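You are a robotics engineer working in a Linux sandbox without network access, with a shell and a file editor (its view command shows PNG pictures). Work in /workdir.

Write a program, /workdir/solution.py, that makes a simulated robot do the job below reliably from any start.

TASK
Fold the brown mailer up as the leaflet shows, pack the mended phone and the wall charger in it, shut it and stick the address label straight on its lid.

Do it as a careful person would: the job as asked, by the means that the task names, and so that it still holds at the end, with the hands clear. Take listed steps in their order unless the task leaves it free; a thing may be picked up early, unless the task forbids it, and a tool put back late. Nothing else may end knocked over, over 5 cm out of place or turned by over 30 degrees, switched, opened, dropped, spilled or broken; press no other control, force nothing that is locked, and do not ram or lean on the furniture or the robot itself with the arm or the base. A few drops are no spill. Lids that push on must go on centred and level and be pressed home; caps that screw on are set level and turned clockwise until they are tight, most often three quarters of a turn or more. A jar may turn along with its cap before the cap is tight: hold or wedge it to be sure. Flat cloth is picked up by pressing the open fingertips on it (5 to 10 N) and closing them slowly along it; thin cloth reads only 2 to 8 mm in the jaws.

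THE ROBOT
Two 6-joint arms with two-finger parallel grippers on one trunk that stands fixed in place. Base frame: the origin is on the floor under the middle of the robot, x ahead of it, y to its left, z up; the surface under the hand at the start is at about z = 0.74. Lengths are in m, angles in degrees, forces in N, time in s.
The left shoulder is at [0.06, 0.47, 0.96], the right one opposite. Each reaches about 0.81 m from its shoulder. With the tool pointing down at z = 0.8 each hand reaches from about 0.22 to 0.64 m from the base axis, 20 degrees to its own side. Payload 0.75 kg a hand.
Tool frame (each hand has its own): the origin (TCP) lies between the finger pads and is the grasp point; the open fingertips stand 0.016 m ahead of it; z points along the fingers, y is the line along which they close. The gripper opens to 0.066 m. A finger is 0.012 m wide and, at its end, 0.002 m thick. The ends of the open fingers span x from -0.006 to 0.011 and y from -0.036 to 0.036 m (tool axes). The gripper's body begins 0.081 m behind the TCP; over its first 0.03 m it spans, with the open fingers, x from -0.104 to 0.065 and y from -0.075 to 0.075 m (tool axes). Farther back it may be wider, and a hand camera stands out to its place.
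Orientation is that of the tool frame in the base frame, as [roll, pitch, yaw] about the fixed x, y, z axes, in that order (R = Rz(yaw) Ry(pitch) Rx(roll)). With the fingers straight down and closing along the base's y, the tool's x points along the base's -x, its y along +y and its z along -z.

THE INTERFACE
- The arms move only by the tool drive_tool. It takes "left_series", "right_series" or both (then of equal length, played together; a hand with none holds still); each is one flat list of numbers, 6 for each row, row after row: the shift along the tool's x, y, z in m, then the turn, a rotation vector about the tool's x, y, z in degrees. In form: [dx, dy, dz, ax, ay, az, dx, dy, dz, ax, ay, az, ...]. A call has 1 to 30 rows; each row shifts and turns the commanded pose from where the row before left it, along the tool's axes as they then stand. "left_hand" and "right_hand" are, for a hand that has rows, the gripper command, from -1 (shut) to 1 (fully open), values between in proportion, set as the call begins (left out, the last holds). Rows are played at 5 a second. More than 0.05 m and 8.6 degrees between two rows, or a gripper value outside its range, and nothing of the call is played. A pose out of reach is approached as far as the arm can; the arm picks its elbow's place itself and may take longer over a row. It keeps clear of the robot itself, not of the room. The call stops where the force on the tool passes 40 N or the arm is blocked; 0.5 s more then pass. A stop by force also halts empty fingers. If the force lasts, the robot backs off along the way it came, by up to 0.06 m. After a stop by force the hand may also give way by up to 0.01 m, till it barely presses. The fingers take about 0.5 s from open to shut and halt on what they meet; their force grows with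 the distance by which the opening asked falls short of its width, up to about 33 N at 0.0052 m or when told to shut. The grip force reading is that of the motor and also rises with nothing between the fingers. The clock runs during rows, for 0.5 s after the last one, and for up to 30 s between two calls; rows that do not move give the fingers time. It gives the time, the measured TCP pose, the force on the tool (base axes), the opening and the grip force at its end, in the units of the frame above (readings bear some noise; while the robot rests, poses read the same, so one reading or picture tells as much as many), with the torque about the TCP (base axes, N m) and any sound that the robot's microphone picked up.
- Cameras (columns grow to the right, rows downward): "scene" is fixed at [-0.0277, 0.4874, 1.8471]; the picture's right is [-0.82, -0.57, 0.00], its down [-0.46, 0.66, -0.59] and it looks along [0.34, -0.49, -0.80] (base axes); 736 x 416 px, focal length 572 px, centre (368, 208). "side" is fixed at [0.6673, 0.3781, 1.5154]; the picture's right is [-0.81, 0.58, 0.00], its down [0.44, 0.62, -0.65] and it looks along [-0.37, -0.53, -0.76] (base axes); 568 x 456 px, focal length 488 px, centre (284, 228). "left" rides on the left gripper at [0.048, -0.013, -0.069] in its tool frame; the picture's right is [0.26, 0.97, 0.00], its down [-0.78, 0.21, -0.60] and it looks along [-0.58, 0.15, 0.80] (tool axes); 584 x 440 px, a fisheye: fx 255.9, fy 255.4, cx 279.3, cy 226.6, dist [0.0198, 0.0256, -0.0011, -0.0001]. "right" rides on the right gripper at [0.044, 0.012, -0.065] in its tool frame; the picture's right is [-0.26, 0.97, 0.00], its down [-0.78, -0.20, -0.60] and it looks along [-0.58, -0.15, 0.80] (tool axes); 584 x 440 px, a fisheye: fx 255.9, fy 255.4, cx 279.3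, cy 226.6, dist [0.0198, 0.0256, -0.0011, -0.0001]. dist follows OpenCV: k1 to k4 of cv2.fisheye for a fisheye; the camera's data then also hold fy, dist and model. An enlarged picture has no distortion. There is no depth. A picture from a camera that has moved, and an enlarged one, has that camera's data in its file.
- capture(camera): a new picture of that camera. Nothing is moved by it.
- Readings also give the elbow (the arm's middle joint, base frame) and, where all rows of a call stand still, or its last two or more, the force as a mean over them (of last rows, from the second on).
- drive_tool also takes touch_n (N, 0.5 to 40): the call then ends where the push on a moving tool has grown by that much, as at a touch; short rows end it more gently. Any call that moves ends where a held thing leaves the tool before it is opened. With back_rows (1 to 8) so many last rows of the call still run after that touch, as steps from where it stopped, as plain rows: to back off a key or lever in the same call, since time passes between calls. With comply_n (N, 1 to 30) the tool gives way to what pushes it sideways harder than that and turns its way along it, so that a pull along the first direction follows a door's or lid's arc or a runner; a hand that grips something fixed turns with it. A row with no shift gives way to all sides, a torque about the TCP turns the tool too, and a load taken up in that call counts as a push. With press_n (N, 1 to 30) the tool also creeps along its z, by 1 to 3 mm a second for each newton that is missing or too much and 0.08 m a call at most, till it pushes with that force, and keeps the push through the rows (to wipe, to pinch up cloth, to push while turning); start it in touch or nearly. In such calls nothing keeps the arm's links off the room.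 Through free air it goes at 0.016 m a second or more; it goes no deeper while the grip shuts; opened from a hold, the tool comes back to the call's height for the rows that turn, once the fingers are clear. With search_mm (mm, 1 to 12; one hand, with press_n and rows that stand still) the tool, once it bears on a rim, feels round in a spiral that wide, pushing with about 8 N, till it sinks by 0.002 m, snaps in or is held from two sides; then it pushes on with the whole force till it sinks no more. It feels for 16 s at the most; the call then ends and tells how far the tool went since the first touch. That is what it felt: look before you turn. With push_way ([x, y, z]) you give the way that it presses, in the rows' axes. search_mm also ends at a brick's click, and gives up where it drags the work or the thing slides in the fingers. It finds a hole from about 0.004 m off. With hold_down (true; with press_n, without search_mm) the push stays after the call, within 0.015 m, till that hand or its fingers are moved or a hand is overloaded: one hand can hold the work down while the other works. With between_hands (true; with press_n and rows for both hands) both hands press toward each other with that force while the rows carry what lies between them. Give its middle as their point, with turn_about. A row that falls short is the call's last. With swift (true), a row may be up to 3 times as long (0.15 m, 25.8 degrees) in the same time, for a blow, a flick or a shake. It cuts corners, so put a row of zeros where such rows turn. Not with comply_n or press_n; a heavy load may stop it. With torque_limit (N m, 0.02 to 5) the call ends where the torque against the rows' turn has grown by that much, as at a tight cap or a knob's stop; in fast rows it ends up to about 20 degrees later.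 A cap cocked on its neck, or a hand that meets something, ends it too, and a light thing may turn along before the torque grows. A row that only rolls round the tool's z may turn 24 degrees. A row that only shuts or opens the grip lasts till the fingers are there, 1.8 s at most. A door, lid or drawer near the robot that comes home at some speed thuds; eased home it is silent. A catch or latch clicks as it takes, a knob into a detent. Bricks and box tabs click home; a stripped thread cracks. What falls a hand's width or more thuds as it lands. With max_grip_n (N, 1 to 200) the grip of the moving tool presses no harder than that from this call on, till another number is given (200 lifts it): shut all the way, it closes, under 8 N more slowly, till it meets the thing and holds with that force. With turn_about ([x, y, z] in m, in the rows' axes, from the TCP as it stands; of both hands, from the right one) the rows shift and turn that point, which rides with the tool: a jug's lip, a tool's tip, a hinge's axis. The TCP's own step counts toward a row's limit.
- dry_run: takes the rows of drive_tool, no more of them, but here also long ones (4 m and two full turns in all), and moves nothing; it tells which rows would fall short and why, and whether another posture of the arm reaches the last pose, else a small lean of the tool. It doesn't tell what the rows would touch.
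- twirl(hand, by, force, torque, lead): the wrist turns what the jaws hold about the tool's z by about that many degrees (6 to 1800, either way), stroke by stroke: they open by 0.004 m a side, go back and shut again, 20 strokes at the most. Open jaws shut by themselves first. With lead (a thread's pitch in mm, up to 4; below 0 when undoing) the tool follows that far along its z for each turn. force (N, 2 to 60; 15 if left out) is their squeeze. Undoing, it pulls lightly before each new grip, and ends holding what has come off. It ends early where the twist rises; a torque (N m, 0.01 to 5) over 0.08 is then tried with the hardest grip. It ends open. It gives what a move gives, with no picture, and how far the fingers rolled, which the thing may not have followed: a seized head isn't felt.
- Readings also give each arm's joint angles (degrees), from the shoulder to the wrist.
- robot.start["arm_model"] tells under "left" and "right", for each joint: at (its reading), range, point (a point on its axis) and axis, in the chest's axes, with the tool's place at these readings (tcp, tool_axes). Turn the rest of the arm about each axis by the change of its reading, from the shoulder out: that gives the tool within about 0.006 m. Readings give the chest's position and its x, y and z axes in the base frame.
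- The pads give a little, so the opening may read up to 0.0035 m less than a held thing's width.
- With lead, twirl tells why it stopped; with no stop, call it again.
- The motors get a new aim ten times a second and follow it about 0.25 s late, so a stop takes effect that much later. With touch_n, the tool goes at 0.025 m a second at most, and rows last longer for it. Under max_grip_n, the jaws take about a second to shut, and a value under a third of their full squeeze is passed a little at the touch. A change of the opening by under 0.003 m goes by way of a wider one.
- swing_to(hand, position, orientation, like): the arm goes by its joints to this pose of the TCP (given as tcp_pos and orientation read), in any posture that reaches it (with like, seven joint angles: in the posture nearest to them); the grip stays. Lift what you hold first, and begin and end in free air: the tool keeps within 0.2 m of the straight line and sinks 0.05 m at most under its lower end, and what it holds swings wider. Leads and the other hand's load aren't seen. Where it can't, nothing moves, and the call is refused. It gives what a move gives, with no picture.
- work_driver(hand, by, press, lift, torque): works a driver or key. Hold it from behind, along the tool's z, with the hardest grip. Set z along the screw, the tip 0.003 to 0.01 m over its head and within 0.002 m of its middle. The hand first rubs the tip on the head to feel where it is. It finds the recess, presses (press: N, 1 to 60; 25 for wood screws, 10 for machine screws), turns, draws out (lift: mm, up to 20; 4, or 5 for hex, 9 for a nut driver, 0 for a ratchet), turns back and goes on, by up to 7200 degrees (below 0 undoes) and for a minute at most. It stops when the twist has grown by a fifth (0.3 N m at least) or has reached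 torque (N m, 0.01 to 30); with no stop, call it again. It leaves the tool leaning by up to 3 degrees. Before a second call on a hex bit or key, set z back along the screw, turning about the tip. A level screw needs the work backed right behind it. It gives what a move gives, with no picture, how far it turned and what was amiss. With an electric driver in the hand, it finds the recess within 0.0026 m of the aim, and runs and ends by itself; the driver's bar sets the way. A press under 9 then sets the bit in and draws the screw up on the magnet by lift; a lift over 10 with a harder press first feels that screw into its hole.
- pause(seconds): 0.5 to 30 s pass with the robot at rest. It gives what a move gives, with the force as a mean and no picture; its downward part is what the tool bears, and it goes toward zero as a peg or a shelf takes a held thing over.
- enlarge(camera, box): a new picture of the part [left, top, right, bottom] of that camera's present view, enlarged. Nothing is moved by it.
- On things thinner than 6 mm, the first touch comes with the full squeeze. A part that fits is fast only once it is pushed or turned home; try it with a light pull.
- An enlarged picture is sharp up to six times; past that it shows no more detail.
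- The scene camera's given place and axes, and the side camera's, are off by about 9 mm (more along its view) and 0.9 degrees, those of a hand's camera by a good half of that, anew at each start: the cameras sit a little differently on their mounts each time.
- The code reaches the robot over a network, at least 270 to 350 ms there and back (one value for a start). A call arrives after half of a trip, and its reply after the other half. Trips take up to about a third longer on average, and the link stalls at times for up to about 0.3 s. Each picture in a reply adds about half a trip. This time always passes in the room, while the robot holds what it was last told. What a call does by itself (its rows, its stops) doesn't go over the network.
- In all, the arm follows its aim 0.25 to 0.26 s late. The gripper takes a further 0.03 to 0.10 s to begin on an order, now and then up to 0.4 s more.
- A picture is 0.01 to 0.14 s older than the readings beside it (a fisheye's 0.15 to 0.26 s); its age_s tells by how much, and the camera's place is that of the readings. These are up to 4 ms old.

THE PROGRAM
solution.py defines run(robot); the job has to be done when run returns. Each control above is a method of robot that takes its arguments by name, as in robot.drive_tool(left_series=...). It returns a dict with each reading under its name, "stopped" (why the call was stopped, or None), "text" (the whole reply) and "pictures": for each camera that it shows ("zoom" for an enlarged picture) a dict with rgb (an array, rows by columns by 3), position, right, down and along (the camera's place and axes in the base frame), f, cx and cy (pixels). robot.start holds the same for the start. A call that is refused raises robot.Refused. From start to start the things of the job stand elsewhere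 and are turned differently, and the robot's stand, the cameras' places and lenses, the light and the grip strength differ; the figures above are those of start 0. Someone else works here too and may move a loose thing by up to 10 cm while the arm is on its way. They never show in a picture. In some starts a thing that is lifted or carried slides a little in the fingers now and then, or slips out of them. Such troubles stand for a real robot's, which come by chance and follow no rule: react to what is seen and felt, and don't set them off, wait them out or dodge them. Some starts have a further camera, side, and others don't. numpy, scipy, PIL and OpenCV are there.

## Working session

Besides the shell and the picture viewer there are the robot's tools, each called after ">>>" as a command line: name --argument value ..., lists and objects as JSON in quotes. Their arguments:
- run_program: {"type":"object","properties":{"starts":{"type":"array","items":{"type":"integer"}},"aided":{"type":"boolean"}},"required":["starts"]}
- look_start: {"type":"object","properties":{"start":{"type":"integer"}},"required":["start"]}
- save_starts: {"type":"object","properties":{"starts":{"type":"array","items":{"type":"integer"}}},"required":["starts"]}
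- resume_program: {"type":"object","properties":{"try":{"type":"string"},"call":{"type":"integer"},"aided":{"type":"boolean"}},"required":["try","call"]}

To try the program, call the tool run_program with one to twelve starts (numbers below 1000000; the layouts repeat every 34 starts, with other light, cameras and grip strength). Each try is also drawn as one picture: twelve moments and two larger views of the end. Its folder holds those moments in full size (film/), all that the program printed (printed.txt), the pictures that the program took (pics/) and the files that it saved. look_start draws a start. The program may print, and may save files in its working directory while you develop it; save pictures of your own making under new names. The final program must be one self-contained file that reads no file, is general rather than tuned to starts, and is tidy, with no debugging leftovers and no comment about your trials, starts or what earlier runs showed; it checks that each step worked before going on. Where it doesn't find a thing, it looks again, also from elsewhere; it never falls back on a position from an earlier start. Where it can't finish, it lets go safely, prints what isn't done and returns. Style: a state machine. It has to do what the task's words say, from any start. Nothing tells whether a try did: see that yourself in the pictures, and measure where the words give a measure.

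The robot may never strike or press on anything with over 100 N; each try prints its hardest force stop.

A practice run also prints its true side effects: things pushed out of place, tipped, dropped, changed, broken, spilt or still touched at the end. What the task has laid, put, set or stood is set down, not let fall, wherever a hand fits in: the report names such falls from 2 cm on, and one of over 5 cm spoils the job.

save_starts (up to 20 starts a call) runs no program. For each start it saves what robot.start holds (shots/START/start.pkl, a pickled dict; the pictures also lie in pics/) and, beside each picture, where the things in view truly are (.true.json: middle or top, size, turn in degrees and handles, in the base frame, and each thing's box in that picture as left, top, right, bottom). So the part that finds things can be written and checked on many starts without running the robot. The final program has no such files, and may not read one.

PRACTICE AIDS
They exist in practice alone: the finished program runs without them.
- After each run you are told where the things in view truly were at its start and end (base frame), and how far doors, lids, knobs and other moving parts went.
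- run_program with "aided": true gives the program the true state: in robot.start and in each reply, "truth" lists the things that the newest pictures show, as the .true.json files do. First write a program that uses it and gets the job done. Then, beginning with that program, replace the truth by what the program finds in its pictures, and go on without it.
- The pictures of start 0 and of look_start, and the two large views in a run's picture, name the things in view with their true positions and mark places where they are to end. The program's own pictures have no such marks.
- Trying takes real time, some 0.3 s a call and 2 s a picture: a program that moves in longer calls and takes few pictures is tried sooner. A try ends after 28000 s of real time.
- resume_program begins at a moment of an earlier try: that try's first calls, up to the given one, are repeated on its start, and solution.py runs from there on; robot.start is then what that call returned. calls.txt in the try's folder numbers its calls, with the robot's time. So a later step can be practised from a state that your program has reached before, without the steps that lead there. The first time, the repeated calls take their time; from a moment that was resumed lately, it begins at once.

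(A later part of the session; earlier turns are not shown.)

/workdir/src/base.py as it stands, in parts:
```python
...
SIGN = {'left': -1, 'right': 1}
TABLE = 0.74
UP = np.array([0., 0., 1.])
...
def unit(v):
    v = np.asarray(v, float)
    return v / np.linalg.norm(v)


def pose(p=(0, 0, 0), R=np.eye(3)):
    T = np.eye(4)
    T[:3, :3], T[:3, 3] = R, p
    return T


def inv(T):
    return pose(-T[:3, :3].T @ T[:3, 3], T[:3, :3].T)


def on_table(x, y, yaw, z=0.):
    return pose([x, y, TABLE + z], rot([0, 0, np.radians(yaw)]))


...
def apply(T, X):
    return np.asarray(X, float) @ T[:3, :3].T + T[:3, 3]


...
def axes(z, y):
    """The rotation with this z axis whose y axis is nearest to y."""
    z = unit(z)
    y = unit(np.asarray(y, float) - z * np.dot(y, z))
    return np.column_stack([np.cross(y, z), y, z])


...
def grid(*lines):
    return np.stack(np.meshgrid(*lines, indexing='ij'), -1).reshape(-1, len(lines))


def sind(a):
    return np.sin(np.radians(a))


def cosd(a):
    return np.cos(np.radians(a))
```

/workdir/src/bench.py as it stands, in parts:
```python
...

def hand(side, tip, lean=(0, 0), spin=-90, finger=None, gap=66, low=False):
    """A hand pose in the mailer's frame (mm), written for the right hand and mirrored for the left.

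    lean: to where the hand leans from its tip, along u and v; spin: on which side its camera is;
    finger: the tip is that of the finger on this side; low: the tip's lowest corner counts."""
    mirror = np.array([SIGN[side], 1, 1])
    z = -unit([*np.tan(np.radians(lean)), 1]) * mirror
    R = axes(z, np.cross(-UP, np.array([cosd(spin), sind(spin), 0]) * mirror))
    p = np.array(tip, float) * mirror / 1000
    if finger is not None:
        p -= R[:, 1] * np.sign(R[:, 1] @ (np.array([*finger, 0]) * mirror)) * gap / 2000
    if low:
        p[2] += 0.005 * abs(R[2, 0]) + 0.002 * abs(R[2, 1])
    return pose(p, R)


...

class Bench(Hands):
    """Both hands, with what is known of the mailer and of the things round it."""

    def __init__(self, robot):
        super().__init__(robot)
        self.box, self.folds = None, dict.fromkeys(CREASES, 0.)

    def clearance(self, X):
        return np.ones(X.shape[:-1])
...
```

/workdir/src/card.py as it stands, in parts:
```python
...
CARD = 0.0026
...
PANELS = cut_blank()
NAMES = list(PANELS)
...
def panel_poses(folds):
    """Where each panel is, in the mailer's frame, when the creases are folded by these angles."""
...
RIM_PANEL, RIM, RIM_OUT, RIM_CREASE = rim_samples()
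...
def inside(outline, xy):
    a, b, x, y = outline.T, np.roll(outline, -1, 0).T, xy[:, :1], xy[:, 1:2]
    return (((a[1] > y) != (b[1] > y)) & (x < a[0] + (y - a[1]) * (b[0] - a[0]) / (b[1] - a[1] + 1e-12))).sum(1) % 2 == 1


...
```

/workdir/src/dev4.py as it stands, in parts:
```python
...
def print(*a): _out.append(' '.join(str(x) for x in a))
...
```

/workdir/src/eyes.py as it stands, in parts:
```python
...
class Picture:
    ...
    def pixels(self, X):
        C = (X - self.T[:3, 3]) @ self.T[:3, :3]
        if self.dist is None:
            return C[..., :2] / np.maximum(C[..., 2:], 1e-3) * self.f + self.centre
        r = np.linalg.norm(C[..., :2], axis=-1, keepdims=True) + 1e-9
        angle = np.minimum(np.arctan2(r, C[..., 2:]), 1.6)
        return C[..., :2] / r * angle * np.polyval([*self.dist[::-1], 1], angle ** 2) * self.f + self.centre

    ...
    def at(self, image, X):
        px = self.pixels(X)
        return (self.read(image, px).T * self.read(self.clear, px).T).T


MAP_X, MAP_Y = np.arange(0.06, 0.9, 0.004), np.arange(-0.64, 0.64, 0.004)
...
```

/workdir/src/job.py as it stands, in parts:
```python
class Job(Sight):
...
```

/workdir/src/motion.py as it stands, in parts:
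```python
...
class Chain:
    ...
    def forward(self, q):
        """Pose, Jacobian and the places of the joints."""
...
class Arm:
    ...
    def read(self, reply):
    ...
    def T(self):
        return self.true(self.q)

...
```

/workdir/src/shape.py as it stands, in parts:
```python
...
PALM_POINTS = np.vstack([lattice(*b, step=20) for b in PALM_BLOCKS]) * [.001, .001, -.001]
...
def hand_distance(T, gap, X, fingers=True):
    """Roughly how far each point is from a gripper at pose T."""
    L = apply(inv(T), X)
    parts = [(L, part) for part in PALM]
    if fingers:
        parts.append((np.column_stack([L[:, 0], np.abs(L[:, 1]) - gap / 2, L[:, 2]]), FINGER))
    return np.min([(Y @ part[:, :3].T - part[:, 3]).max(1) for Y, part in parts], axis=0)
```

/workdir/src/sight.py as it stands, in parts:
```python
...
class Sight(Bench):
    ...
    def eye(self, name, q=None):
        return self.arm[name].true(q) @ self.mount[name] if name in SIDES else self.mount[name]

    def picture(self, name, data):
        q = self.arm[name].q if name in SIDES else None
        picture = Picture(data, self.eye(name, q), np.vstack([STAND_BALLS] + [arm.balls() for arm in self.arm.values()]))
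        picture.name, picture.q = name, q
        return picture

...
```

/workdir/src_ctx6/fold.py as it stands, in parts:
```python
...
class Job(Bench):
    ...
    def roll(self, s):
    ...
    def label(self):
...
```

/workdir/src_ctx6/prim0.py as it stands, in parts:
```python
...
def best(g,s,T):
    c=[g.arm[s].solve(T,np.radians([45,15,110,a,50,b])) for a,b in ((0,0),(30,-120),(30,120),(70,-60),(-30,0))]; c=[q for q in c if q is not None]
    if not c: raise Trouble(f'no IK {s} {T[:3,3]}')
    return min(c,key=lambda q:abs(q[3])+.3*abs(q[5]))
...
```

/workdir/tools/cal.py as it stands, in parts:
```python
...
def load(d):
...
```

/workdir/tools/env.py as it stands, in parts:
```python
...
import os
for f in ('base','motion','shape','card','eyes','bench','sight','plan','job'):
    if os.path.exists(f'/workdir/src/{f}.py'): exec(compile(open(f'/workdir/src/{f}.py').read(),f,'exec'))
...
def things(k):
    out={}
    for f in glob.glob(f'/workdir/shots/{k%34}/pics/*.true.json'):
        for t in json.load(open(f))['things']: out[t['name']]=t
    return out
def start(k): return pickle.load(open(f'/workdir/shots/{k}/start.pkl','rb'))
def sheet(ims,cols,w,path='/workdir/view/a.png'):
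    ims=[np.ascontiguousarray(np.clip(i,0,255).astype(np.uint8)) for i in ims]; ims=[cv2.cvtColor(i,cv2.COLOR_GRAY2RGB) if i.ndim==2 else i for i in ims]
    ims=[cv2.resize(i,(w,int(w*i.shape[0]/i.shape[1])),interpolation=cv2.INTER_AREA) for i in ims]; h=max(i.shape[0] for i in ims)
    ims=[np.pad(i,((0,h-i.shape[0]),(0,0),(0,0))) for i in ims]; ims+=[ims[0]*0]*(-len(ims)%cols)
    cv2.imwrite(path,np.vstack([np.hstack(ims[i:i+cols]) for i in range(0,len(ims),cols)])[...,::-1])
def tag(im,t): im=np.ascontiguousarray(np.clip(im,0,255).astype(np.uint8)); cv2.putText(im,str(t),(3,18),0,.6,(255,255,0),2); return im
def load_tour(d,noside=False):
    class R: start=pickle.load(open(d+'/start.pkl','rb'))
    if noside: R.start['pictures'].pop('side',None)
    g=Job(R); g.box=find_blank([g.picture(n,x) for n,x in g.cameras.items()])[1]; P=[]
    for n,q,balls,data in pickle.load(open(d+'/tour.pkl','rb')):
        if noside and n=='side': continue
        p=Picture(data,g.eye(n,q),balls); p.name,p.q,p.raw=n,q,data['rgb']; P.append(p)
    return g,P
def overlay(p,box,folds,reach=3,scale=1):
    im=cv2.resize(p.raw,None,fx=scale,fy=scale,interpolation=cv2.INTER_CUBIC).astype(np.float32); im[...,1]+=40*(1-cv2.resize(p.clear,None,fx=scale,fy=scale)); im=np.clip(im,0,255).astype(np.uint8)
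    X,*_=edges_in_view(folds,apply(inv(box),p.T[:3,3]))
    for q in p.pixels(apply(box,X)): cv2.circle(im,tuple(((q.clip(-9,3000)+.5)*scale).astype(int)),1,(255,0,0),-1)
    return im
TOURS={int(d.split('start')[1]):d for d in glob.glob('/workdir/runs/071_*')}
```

```bash
cd /workdir; cat /tmp/c.py | head -30; cat > /tmp/a.py <<'E'
exec(open('/workdir/tools/env.py').read())
def cal(k):
    g,P=load_tour(TOURS[k]); box,mount,arms=pickle.load(open(TOURS[k]+'/cal.pkl','rb'))
    g.box,g.mount=box,mount
    for s,(o,b) in arms.items(): g.arm[s].offset,g.arm[s].base=o,b
    for p in P: p.T=g.eye(p.name,p.q)
    return g,P
ims=[]
for k in (12,3,21):
    g,P=cal(k)
    F=[p for p in P if p.name in g.fixed][-4:]
    print(k,[p.name for p in P])
    ims+=[tag(overlay(p,g.box,{}),f'{k} {p.name}') for p in F]
sheet(ims,4,480)
E
python3 /tmp/a.py
```

```text
exec(open('/workdir/tools/env.py').read())
np.set_printoptions(precision=1)
for k in map(int,sys.argv[1:]):
    g,P=load_tour(TOURS[k]); t=time.time(); share=g.calibrate(P); m=things(k)['brown mailer']
    o=f"{k} share {share} t {time.time()-t:.0f} box {(where(g.box)-[*m['centre'][:2],m['yaw']])*[1e3,1e3,1]}"
    for s,a in g.arm.items():
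        E=[];N=[]
        for p in P:
            if p.name==s:
                T0=p.T; H,n=fit_to_blank(p,g.box,(4,3,3)); tip=inv(g.mount[s]); E.append(np.r_[((p.T@tip)[:3,3]-(T0@tip)[:3,3])*1000,np.degrees(deviation(T0,p.T)[3:])]); N.append(n); p.T=T0
        d=deviation(g.nominal[s],g.mount[s])
        o+=f"\n  {s} off {np.degrees(a.offset)} mount {d[:3]*1e3} {np.degrees(d[3:])} rms {np.sqrt((np.array(E)**2).mean(0))} n {min(N)}-{max(N)}"
    for c in g.fixed:
        d=deviation(g.nominal[c],g.mount[c]); o+=f"\n  {c} {d[:3]*1e3} {np.degrees(d[3:])} n {[int(fit_to_blank(p,g.box,(3,))[1]) for p in P if p.name==c]}"
    print(o)
    for p in P: p.T=g.eye(p.name,p.q)
    pickle.dump((g.box,g.mount,{s:(a.offset,a.base) for s,a in g.arm.items()}),open(TOURS[k]+'/cal.pkl','wb'))
12 ['left', 'left', 'left', 'left', 'left', 'left', 'left', 'left', 'left', 'left', 'left', 'scene', 'scene', 'side', 'side', 'right', 'right', 'right', 'right', 'right', 'right', 'right', 'right', 'right', 'right', 'right', 'scene', 'scene', 'side', 'side']
3 ['left', 'left', 'left', 'left', 'left', 'left', 'left', 'left', 'left', 'left', 'left', 'scene', 'scene', 'side', 'side', 'right', 'right', 'right', 'right', 'right', 'right', 'right', 'right', 'right', 'right', 'right', 'scene', 'scene', 'side', 'side']
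21 ['left', 'left', 'left', 'left', 'left', 'left', 'left', 'left', 'left', 'left', 'left', 'scene', 'scene', 'side', 'side', 'right', 'right', 'right', 'right', 'right', 'right', 'right', 'right', 'right', 'right', 'right', 'scene', 'scene', 'side', 'side']
```

View /workdir/view/a.png

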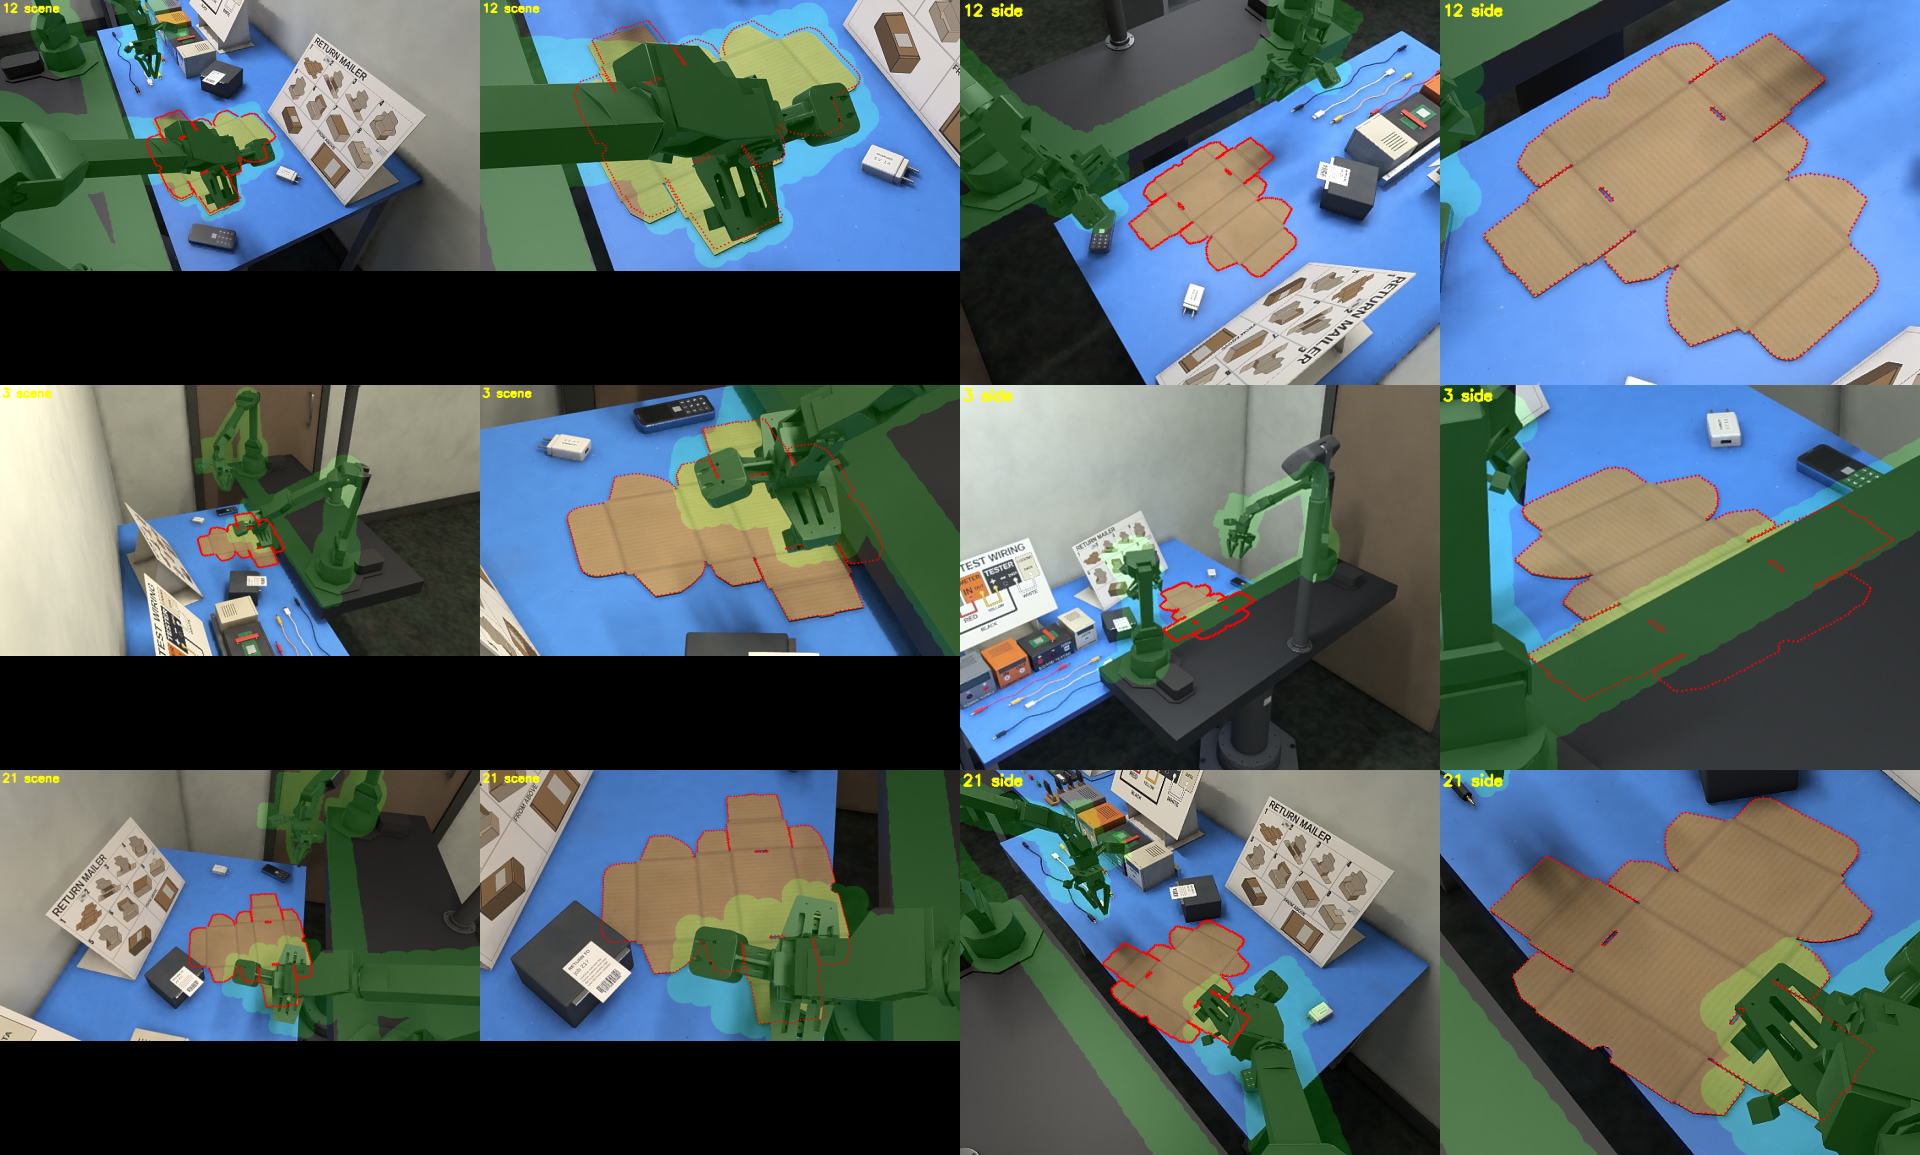

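```bash
cd /workdir; cat >> tools/env.py <<'E'

def cal(k):
    g,P=load_tour(TOURS[k]); box,mount,arms=pickle.load(open(TOURS[k]+'/cal.pkl','rb'))
    g.box,g.mount=box,mount
    for s,(o,b) in arms.items(): g.arm[s].offset,g.arm[s].base=o,b
    for p in P: p.T=g.eye(p.name,p.q)
    return g,P
E
cat > /tmp/a.py <<'E'
exec(open('/workdir/tools/env.py').read())
def relief(pictures, box):
    blank = [apply(box, np.column_stack([np.vstack([np.linspace(a,b,4) for a,b in zip(p.outline,np.roll(p.outline,-1,0))]), np.full(4*len(p.outline), CARD)])) for p in PANELS.values()]
    ims=[]
    for p in pictures:
        on = np.zeros(p.clear.shape, np.uint8)
        for o in blank: cv2.fillPoly(on,[np.int32(p.pixels(o).clip(-999,2000))],1)
        on=cv2.dilate(on,np.ones((5,5)))
        ims.append(np.float32((p.kind<0)|((on>0)&(p.warmth>-0.3)&(p.rgb[...,0]>45))))
    cells=grid(MAP_X,MAP_Y); height=np.zeros(len(cells)); todo=np.arange(len(cells))
    for z in np.r_[0.004,np.arange(0.01,0.1,0.01),np.arange(0.1,0.35,0.025)]:
        X=np.column_stack([cells[todo],np.full(len(todo),TABLE+z)])
        votes=sum(p.at(im,X) for p,im in zip(pictures,ims))
        todo=todo[votes<1.5]; height[todo]=z
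    return height.reshape(len(MAP_X),-1)
ims=[]
for k in TOURS:
    g,P=cal(k); t=time.time(); h=relief(P,g.box); print(k,time.time()-t)
    X=grid(MAP_X,MAP_Y,[TABLE]); n=sum(p.at(p.clear,X) for p in P); rgb=sum(p.at(p.rgb,X) for p in P)/np.maximum(n,1)[:,None]
    a=rgb.reshape(len(MAP_X),-1,3); b=cv2.applyColorMap(np.uint8(np.sqrt(h/.33)*255),cv2.COLORMAP_TURBO)[...,::-1]
    ims+=[tag(a[::-1,::-1],k),b[::-1,::-1]]
sheet(ims,4,480)
print({n:{a:t[a] for a in t if a in('centre','size','yaw','top')} for n,t in things(12).items() if 'mailer' not in n and 'wall' not in n[-5:] and 'ear' not in n})
E
python3 /tmp/a.py
```

```text
7 3.4376871585845947
3 2.493345022201538
12 2.209256887435913
9 2.507389783859253
13 2.7497026920318604
21 2.879621982574463
15 2.8729522228240967
1 2.549724817276001
{'mended phone': {'centre': [0.288, -0.341, 0.748], 'size': [0.112, 0.049, 0.016], 'yaw': -37.0}, 'wall charger': {'centre': [0.555, -0.262, 0.749], 'size': [0.069, 0.035, 0.018], 'yaw': -54.0}, 'address label': {'centre': [0.515, 0.187, 0.815], 'size': [0.052, 0.074, 0.0], 'yaw': -56.0}}
```

View /workdir/view/a.png

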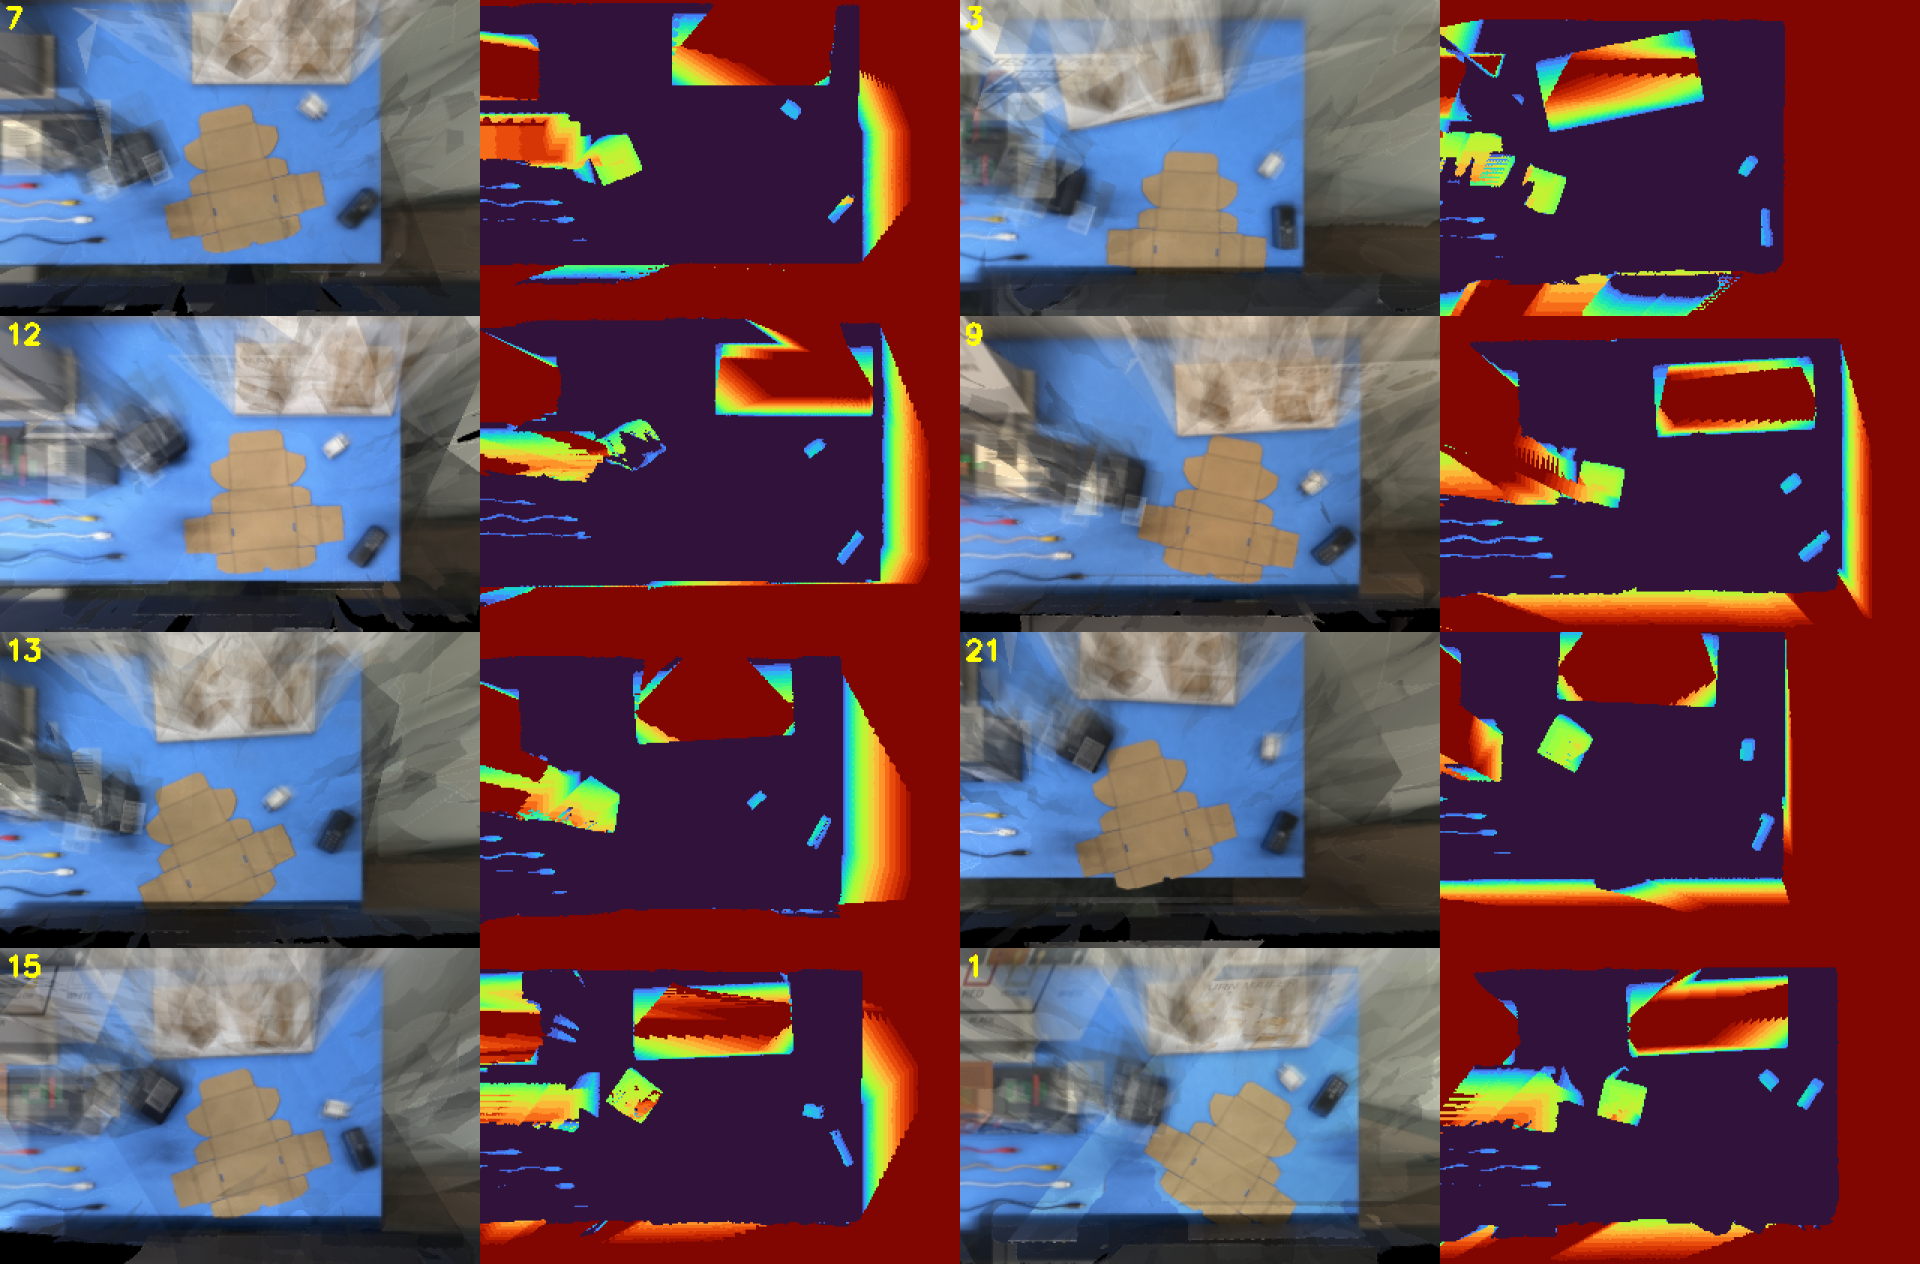

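```bash
cd /workdir; cat > /tmp/a.py <<'E'
exec(open('/workdir/tools/env.py').read())
ims=[];out={}
for k in range(34):
    class R: start=start(k)
    g=Job(R); P=[g.picture(n,x) for n,x in g.cameras.items()]; T=things(k); m=T['brown mailer']; box=on_table(*m['centre'][:2],m['yaw'])
    cells=grid(MAP_X,MAP_Y,[TABLE])
    blue=sum(p.at(np.float32(p.kind<0),cells) for p in P); seen=sum(p.at(p.clear,cells) for p in P)
    white=sum(p.at(np.float32((abs(p.warmth)<.2)&(p.rgb[...,0]>70)),cells) for p in P)
    occ=((blue<.5)&(white>.5)).reshape(len(MAP_X),-1)
    L=apply(inv(box),cells); onb=np.any([inside(p.outline,L) for p in PANELS.values()],0).reshape(occ.shape)
    onb=ndimage.binary_dilation(onb,iterations=4)
    free=((blue>.5).reshape(occ.shape)|onb)
    hull=cv2.convexHull(np.argwhere(ndimage.binary_opening(free&~onb,iterations=3))[:,::-1].astype(np.int32)); tab=np.zeros(occ.shape,np.uint8); cv2.fillPoly(tab,[hull],1)
    e=ndimage.binary_opening(occ&~onb&(MAP_X[:,None]>.55)&(ndimage.binary_erosion(tab,iterations=2)),iterations=5)
    lab,n=ndimage.label(e); best=None
    for i in range(1,n+1):
        a=lab==i; s=(a&(abs(MAP_Y+.08)<.25)).sum()
        if best is None or s>best[0]: best=(s,a)
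    im=np.zeros(occ.shape+(3,)); im[tab>0]=(40,80,160); im[~free&(tab>0)]=(90,90,90); im[best[1]]=255; im[onb]=(190,140,80)
    def rect(t,size,col,d=0):
        F=on_table(*t['centre'][:2],t['yaw']); L=apply(inv(F),cells); a=((abs(L[:,0])<size[0]/2)&(abs(L[:,1]-d)<size[1]/2)).reshape(occ.shape); im[a]=col
    rect(T['address label'],(.12,.118),(0,0,0),.045); rect(T['address label'],(.052,.074),(255,255,0)); rect(T['mended phone'],(.112,.049),(255,0,0)); rect(T['wall charger'],(.069,.035),(0,255,0))
    out[k]=(best[1],tab); ims.append(tag(im[::-1,::-1],f"{k} {MAP_X[np.argwhere(best[1]&(abs(MAP_Y+.05)<.25))[:,0].min()]:.2f}"))
sheet(ims,6,320); pickle.dump(out,open('/workdir/tools/easels.pkl','wb'))
E
python3 /tmp/a.py
```

```text
(no output)
```

View /workdir/view/a.png

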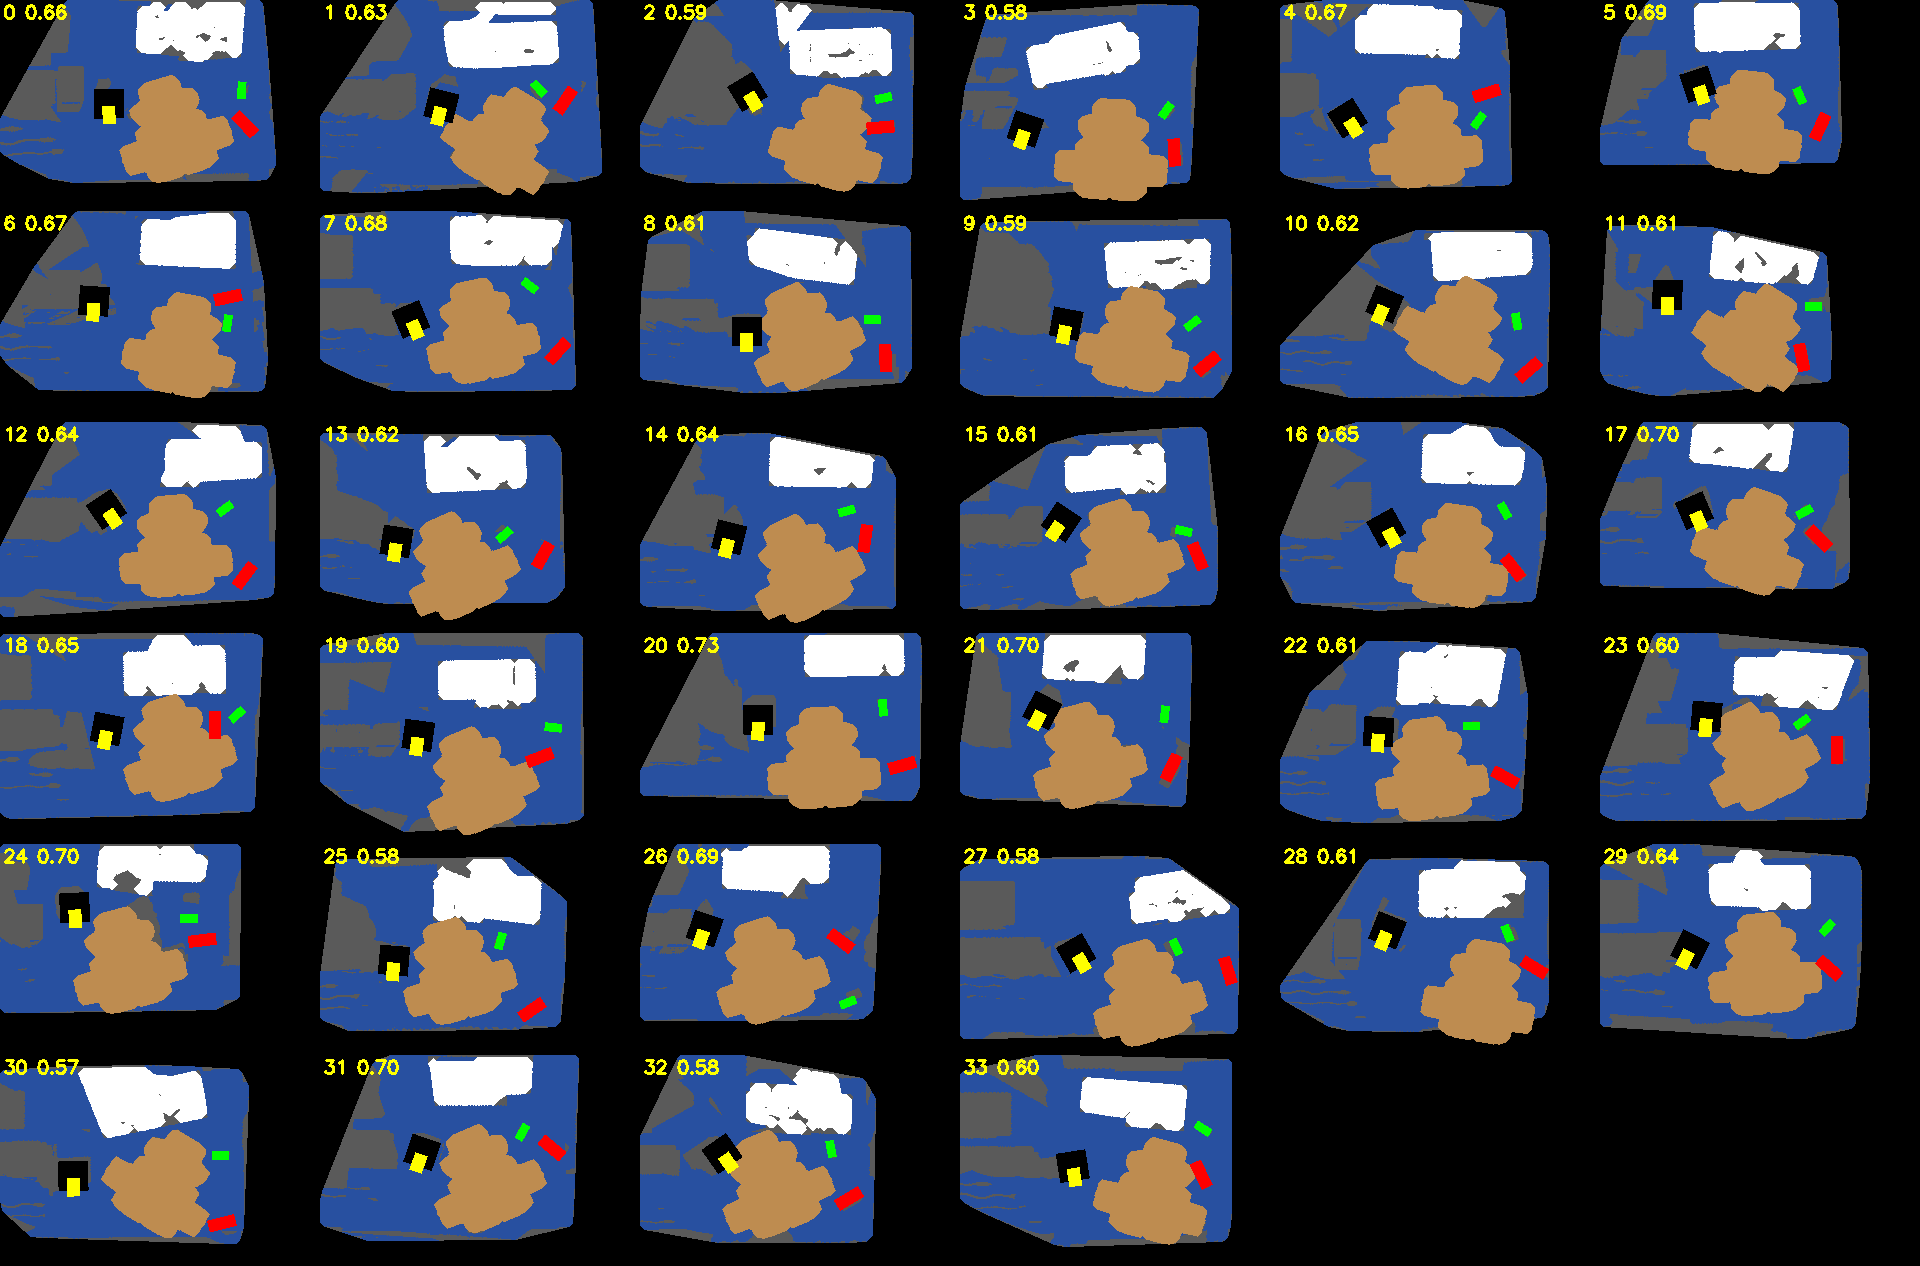

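```bash
cd /workdir; cat > src/poses.py <<'E'

# ---------------------------------------------------------------- hand poses in the mailer's frame

def hand(side, tip, lean=(0, 0), spin=-90, finger=None, gap=66, low=False):
    """A hand pose (mm), written for the right hand and mirrored for the left.

    lean: to where the hand leans from its tip, along u and v; spin: on which side its camera is;
    finger: the tip is that of the finger on this side; low: the tip's lowest corner counts."""
    mirror = np.array([SIGN[side], 1, 1])
    z = -unit([*np.tan(np.radians(lean)), 1]) * mirror
    R = axes(z, np.cross(-UP, np.array([cosd(spin), sind(spin), 0]) * mirror))
    p = np.array(tip, float) * mirror / 1000
    if finger is not None:
        p -= R[:, 1] * np.sign(R[:, 1] @ (np.array([*finger, 0]) * mirror)) * gap / 2000
    if low:
        p[2] += 0.005 * abs(R[2, 0]) + 0.002 * abs(R[2, 1])
    return pose(p, R)


def touching(side, name, spot, folds, lean, spin, off=0):
    """The pose that lays shut fingertips on the outer face of a panel of the right half, or off mm from it.

    Where the finger's flank would meet the panel's edge first, the tip stands that much farther off."""
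    P = panel_poses(folds)[name]
    normal, edge = -P[:3, 2], apply(P, RIM[RIM_PANEL == NAMES.index(name)])
    tip = apply(P, [spot[0] / 1000, spot[1] / 1000, 0]) * 1000
    tip += normal * (np.abs(normal @ hand('right', tip, lean, spin)[:3, :2]) @ [5, 2])
    while hand_distance(hand('right', tip, lean, spin), 0, edge).min() < 0:
        tip += normal
    return hand(side, tip + off * normal, lean, spin)


def on_card(side, u, v, lean, spin=-90):
    return hand(side, [u, v, CARD * 1000], lean, spin, low=True)


def across_front(side, u, lean=-3.5, z=1.5, v=-52.3, gap=66):
    """The open hand across the flat front wall, turned about the fingertip that stands in its crease."""
    return hand(side, [u, v, z], (0, lean), 0, (0, 1), gap)


def tipping(grasp, a):
    """The hand that holds the front wall, with the floor tipped up about the back crease."""
    return pose([grasp[0, 3], 0.0515 - 0.103 * cosd(a), 0.103 * sind(a) + 0.001], grasp[:3, :3])


def before_front(side, a):
    return hand(side, [25, -75.5 - 59 * cosd(a), max(8, 59 * sind(a) - 18)], (22, 0))


def on_front(side, a):
    return touching(side, 'front', (25, -96), {'front': a}, (22, np.interp(a, [40, 100], [0, -5])), -90)


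def behind_back(side, a):
    """Shut fingers under the lid, then ever nearer to the back crease as the wall goes over."""
    r, lean = np.interp(a, [85, 140, 146], [180, 65, 50]), (np.interp(a, [70, 125], [58, 20]), np.interp(a, [70, 110], [0, 10]))
    return hand(side, [np.interp(a, [85, 140], [45, 10]), 51.5 + r * cosd(a) + 6 * sind(a), r * sind(a) - 3 * cosd(a)], lean)


def holding(side, front, u=45, lean=25):
    return hand(side, [u, -51.5 - 45 * cosd(front), 32], (lean, 0), 180)


def on_ear(side, wall, a, off=0):
    folds = {'front': 90, 'back': 88, f'right {wall} ear': a}
    return touching(side, f'right {wall} ear', (122, 72 if wall == 'back' else -72), folds, (50, 0), -90, off)


def on_back(side, a, off=0):
    return touching(side, 'back', (70, 92), {'back': a}, (55, 12), -90, off)


def under_side(side, u):
    return hand(side, [u, -12, 22], (50, 0))


def on_side(side, a):
    lean, spin = np.interp(a, [25, 45, 70, 92], [50, 42, 32, 22]), np.interp(a, [45, 70, 92], [-90, -45, 30])
    return touching(side, 'right inner', (186, -12), {'right outer': a}, (lean, 0), spin)


def astride_side(side, u, z, lean, gap):
    return hand(side, [u, -8, z], (lean, -6), 90, (-1, 0), gap)


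def on_rim(side, z):
    return hand(side, [79.5, -8, z], (0, -6), 0)


def on_wing(side, a, off=0):
    folds = {'back': np.interp(a, [80, 130], [91, 84]), 'lid': np.interp(a, [70, 140], [10, -8]), 'right wing': a}
    return touching(side, 'right wing', (117, 155), folds, (55, np.interp(a, [60, 150], [0, -25])), -90, off)


def pinching_tuck(side, back, lid, tuck):
    frame = lambda **folds: panel_poses({'back': back, **folds})['tuck']
    tip = apply(frame(), [0, 0.246, CARD / 2]) * 1000
    return frame(lid=lid, tuck=tuck) @ inv(frame()) @ hand(side, [20, *tip[1:]], (20, 4), 180)


def steadying(side, z):
    return hand(side, [86, 0, z], (42, 0), 0, gap=60, low=True)


def lid_spot(r, lid, tuck=0):
    """A spot (mm) on the outside of the tuck flap, r beyond its crease, or on the lid if r is below zero."""
    poses = panel_poses({'back': np.interp(lid, [-45, -30], [85, 89]), 'lid': lid, 'tuck': tuck})
    return apply(poses['tuck' if r > 0 else 'lid'], [0.02, 0.2102 + r / 1000, 0]) * 1000


def behind_lid(side, lid, r, lean, off=0):
    """The open hand's far finger behind the lid, r from the tuck flap's crease."""
    tip = max(lid_spot(-r, lid), lid_spot(0, lid) - r * np.array([0, sind(lean), cosd(lean)]), key=lambda p: p[1])
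    return hand(side, tip + [0, off, 0], (10, lean), 180, (0, 1))


def astride_lid(side, lid, tuck, a, b):
    """One finger on the lid and one on the tuck flap, a and b from their crease: the pose and the opening."""
    A, B = lid_spot(-a, lid), lid_spot(b, lid, tuck)
    gap = np.linalg.norm(A - B)
    return hand(side, A, (10, np.degrees(np.arcsin((B[2] - A[2]) / gap))), 180, (0, 1), gap), gap / 1000


def on_lid(side, lid, lean=0, gap=66):
    return hand(side, lid_spot(-47, lid), (10, lean), 180, (0, 1), gap)
E
python3 - <<'E'
import re
s=open('/workdir/src/bench.py').read()
i=s.index('def hand('); j=s.index('class Bench')
open('/workdir/src/bench.py','w').write(s[:i]+s[j:])
s=open('/workdir/tools/env.py').read().replace("'eyes','bench'","'eyes','poses','bench'"); open('/workdir/tools/env.py','w').write(s)
E
cat > /tmp/a.py <<'E'
exec(open('/workdir/tools/env.py').read())
class R: start=start(12)
g=Job(R); c=g.arm['right'].chain
print(np.degrees(c.limits),np.degrees(c.q0),c.points,np.linalg.norm(np.diff(c.points[[1,2,4]],axis=0),axis=1),len(PALM_POINTS))
for q in (np.array([0,0,a,0,1.5,0]) for a in np.radians([-75,-60,-40,0])): print(np.linalg.norm(c.forward(q)[2][4]-c.points[1]))
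print([ (start(k)['chest position'],np.round(np.array(start(k)['arm_model']['right']['point'][1])+start(k)['chest position'],3).tolist()) for k in range(0,34,5)])
E
python3 /tmp/a.py
```

```text
[[-175.  175.]
 [-104.   70.]
 [   2.  178.]
 [-175.  175.]
 [-105.  126.]
 [-175.  175.]] [39.03  1.   88.14 -0.02 91.97 38.79] [[ 0.06  -0.47   0.912]
 [ 0.06  -0.47   0.96 ]
 [ 0.11  -0.429  1.259]
 [ 0.266 -0.303  1.262]
 [ 0.343 -0.24   1.263]
 [ 0.342 -0.242  1.159]] [0.306 0.3  ] 382
0.4422754761688417
0.49252896973001997
0.546299141331874
0.602919607195282
[([0.0, -0.0001, 0.96], [0.06, -0.47, 0.96]), ([0.0001, -0.0001, 0.96], [0.06, -0.47, 0.96]), ([0.0001, 0.0001, 0.9599], [0.06, -0.47, 0.96]), ([-0.0001, 0.0001, 0.96], [0.06, -0.47, 0.96]), ([-0.0, -0.0, 0.9599], [0.06, -0.47, 0.96]), ([0.0, 0.0001, 0.96], [0.06, -0.47, 0.96]), ([0.0, -0.0, 0.9601], [0.06, -0.47, 0.96])]
```

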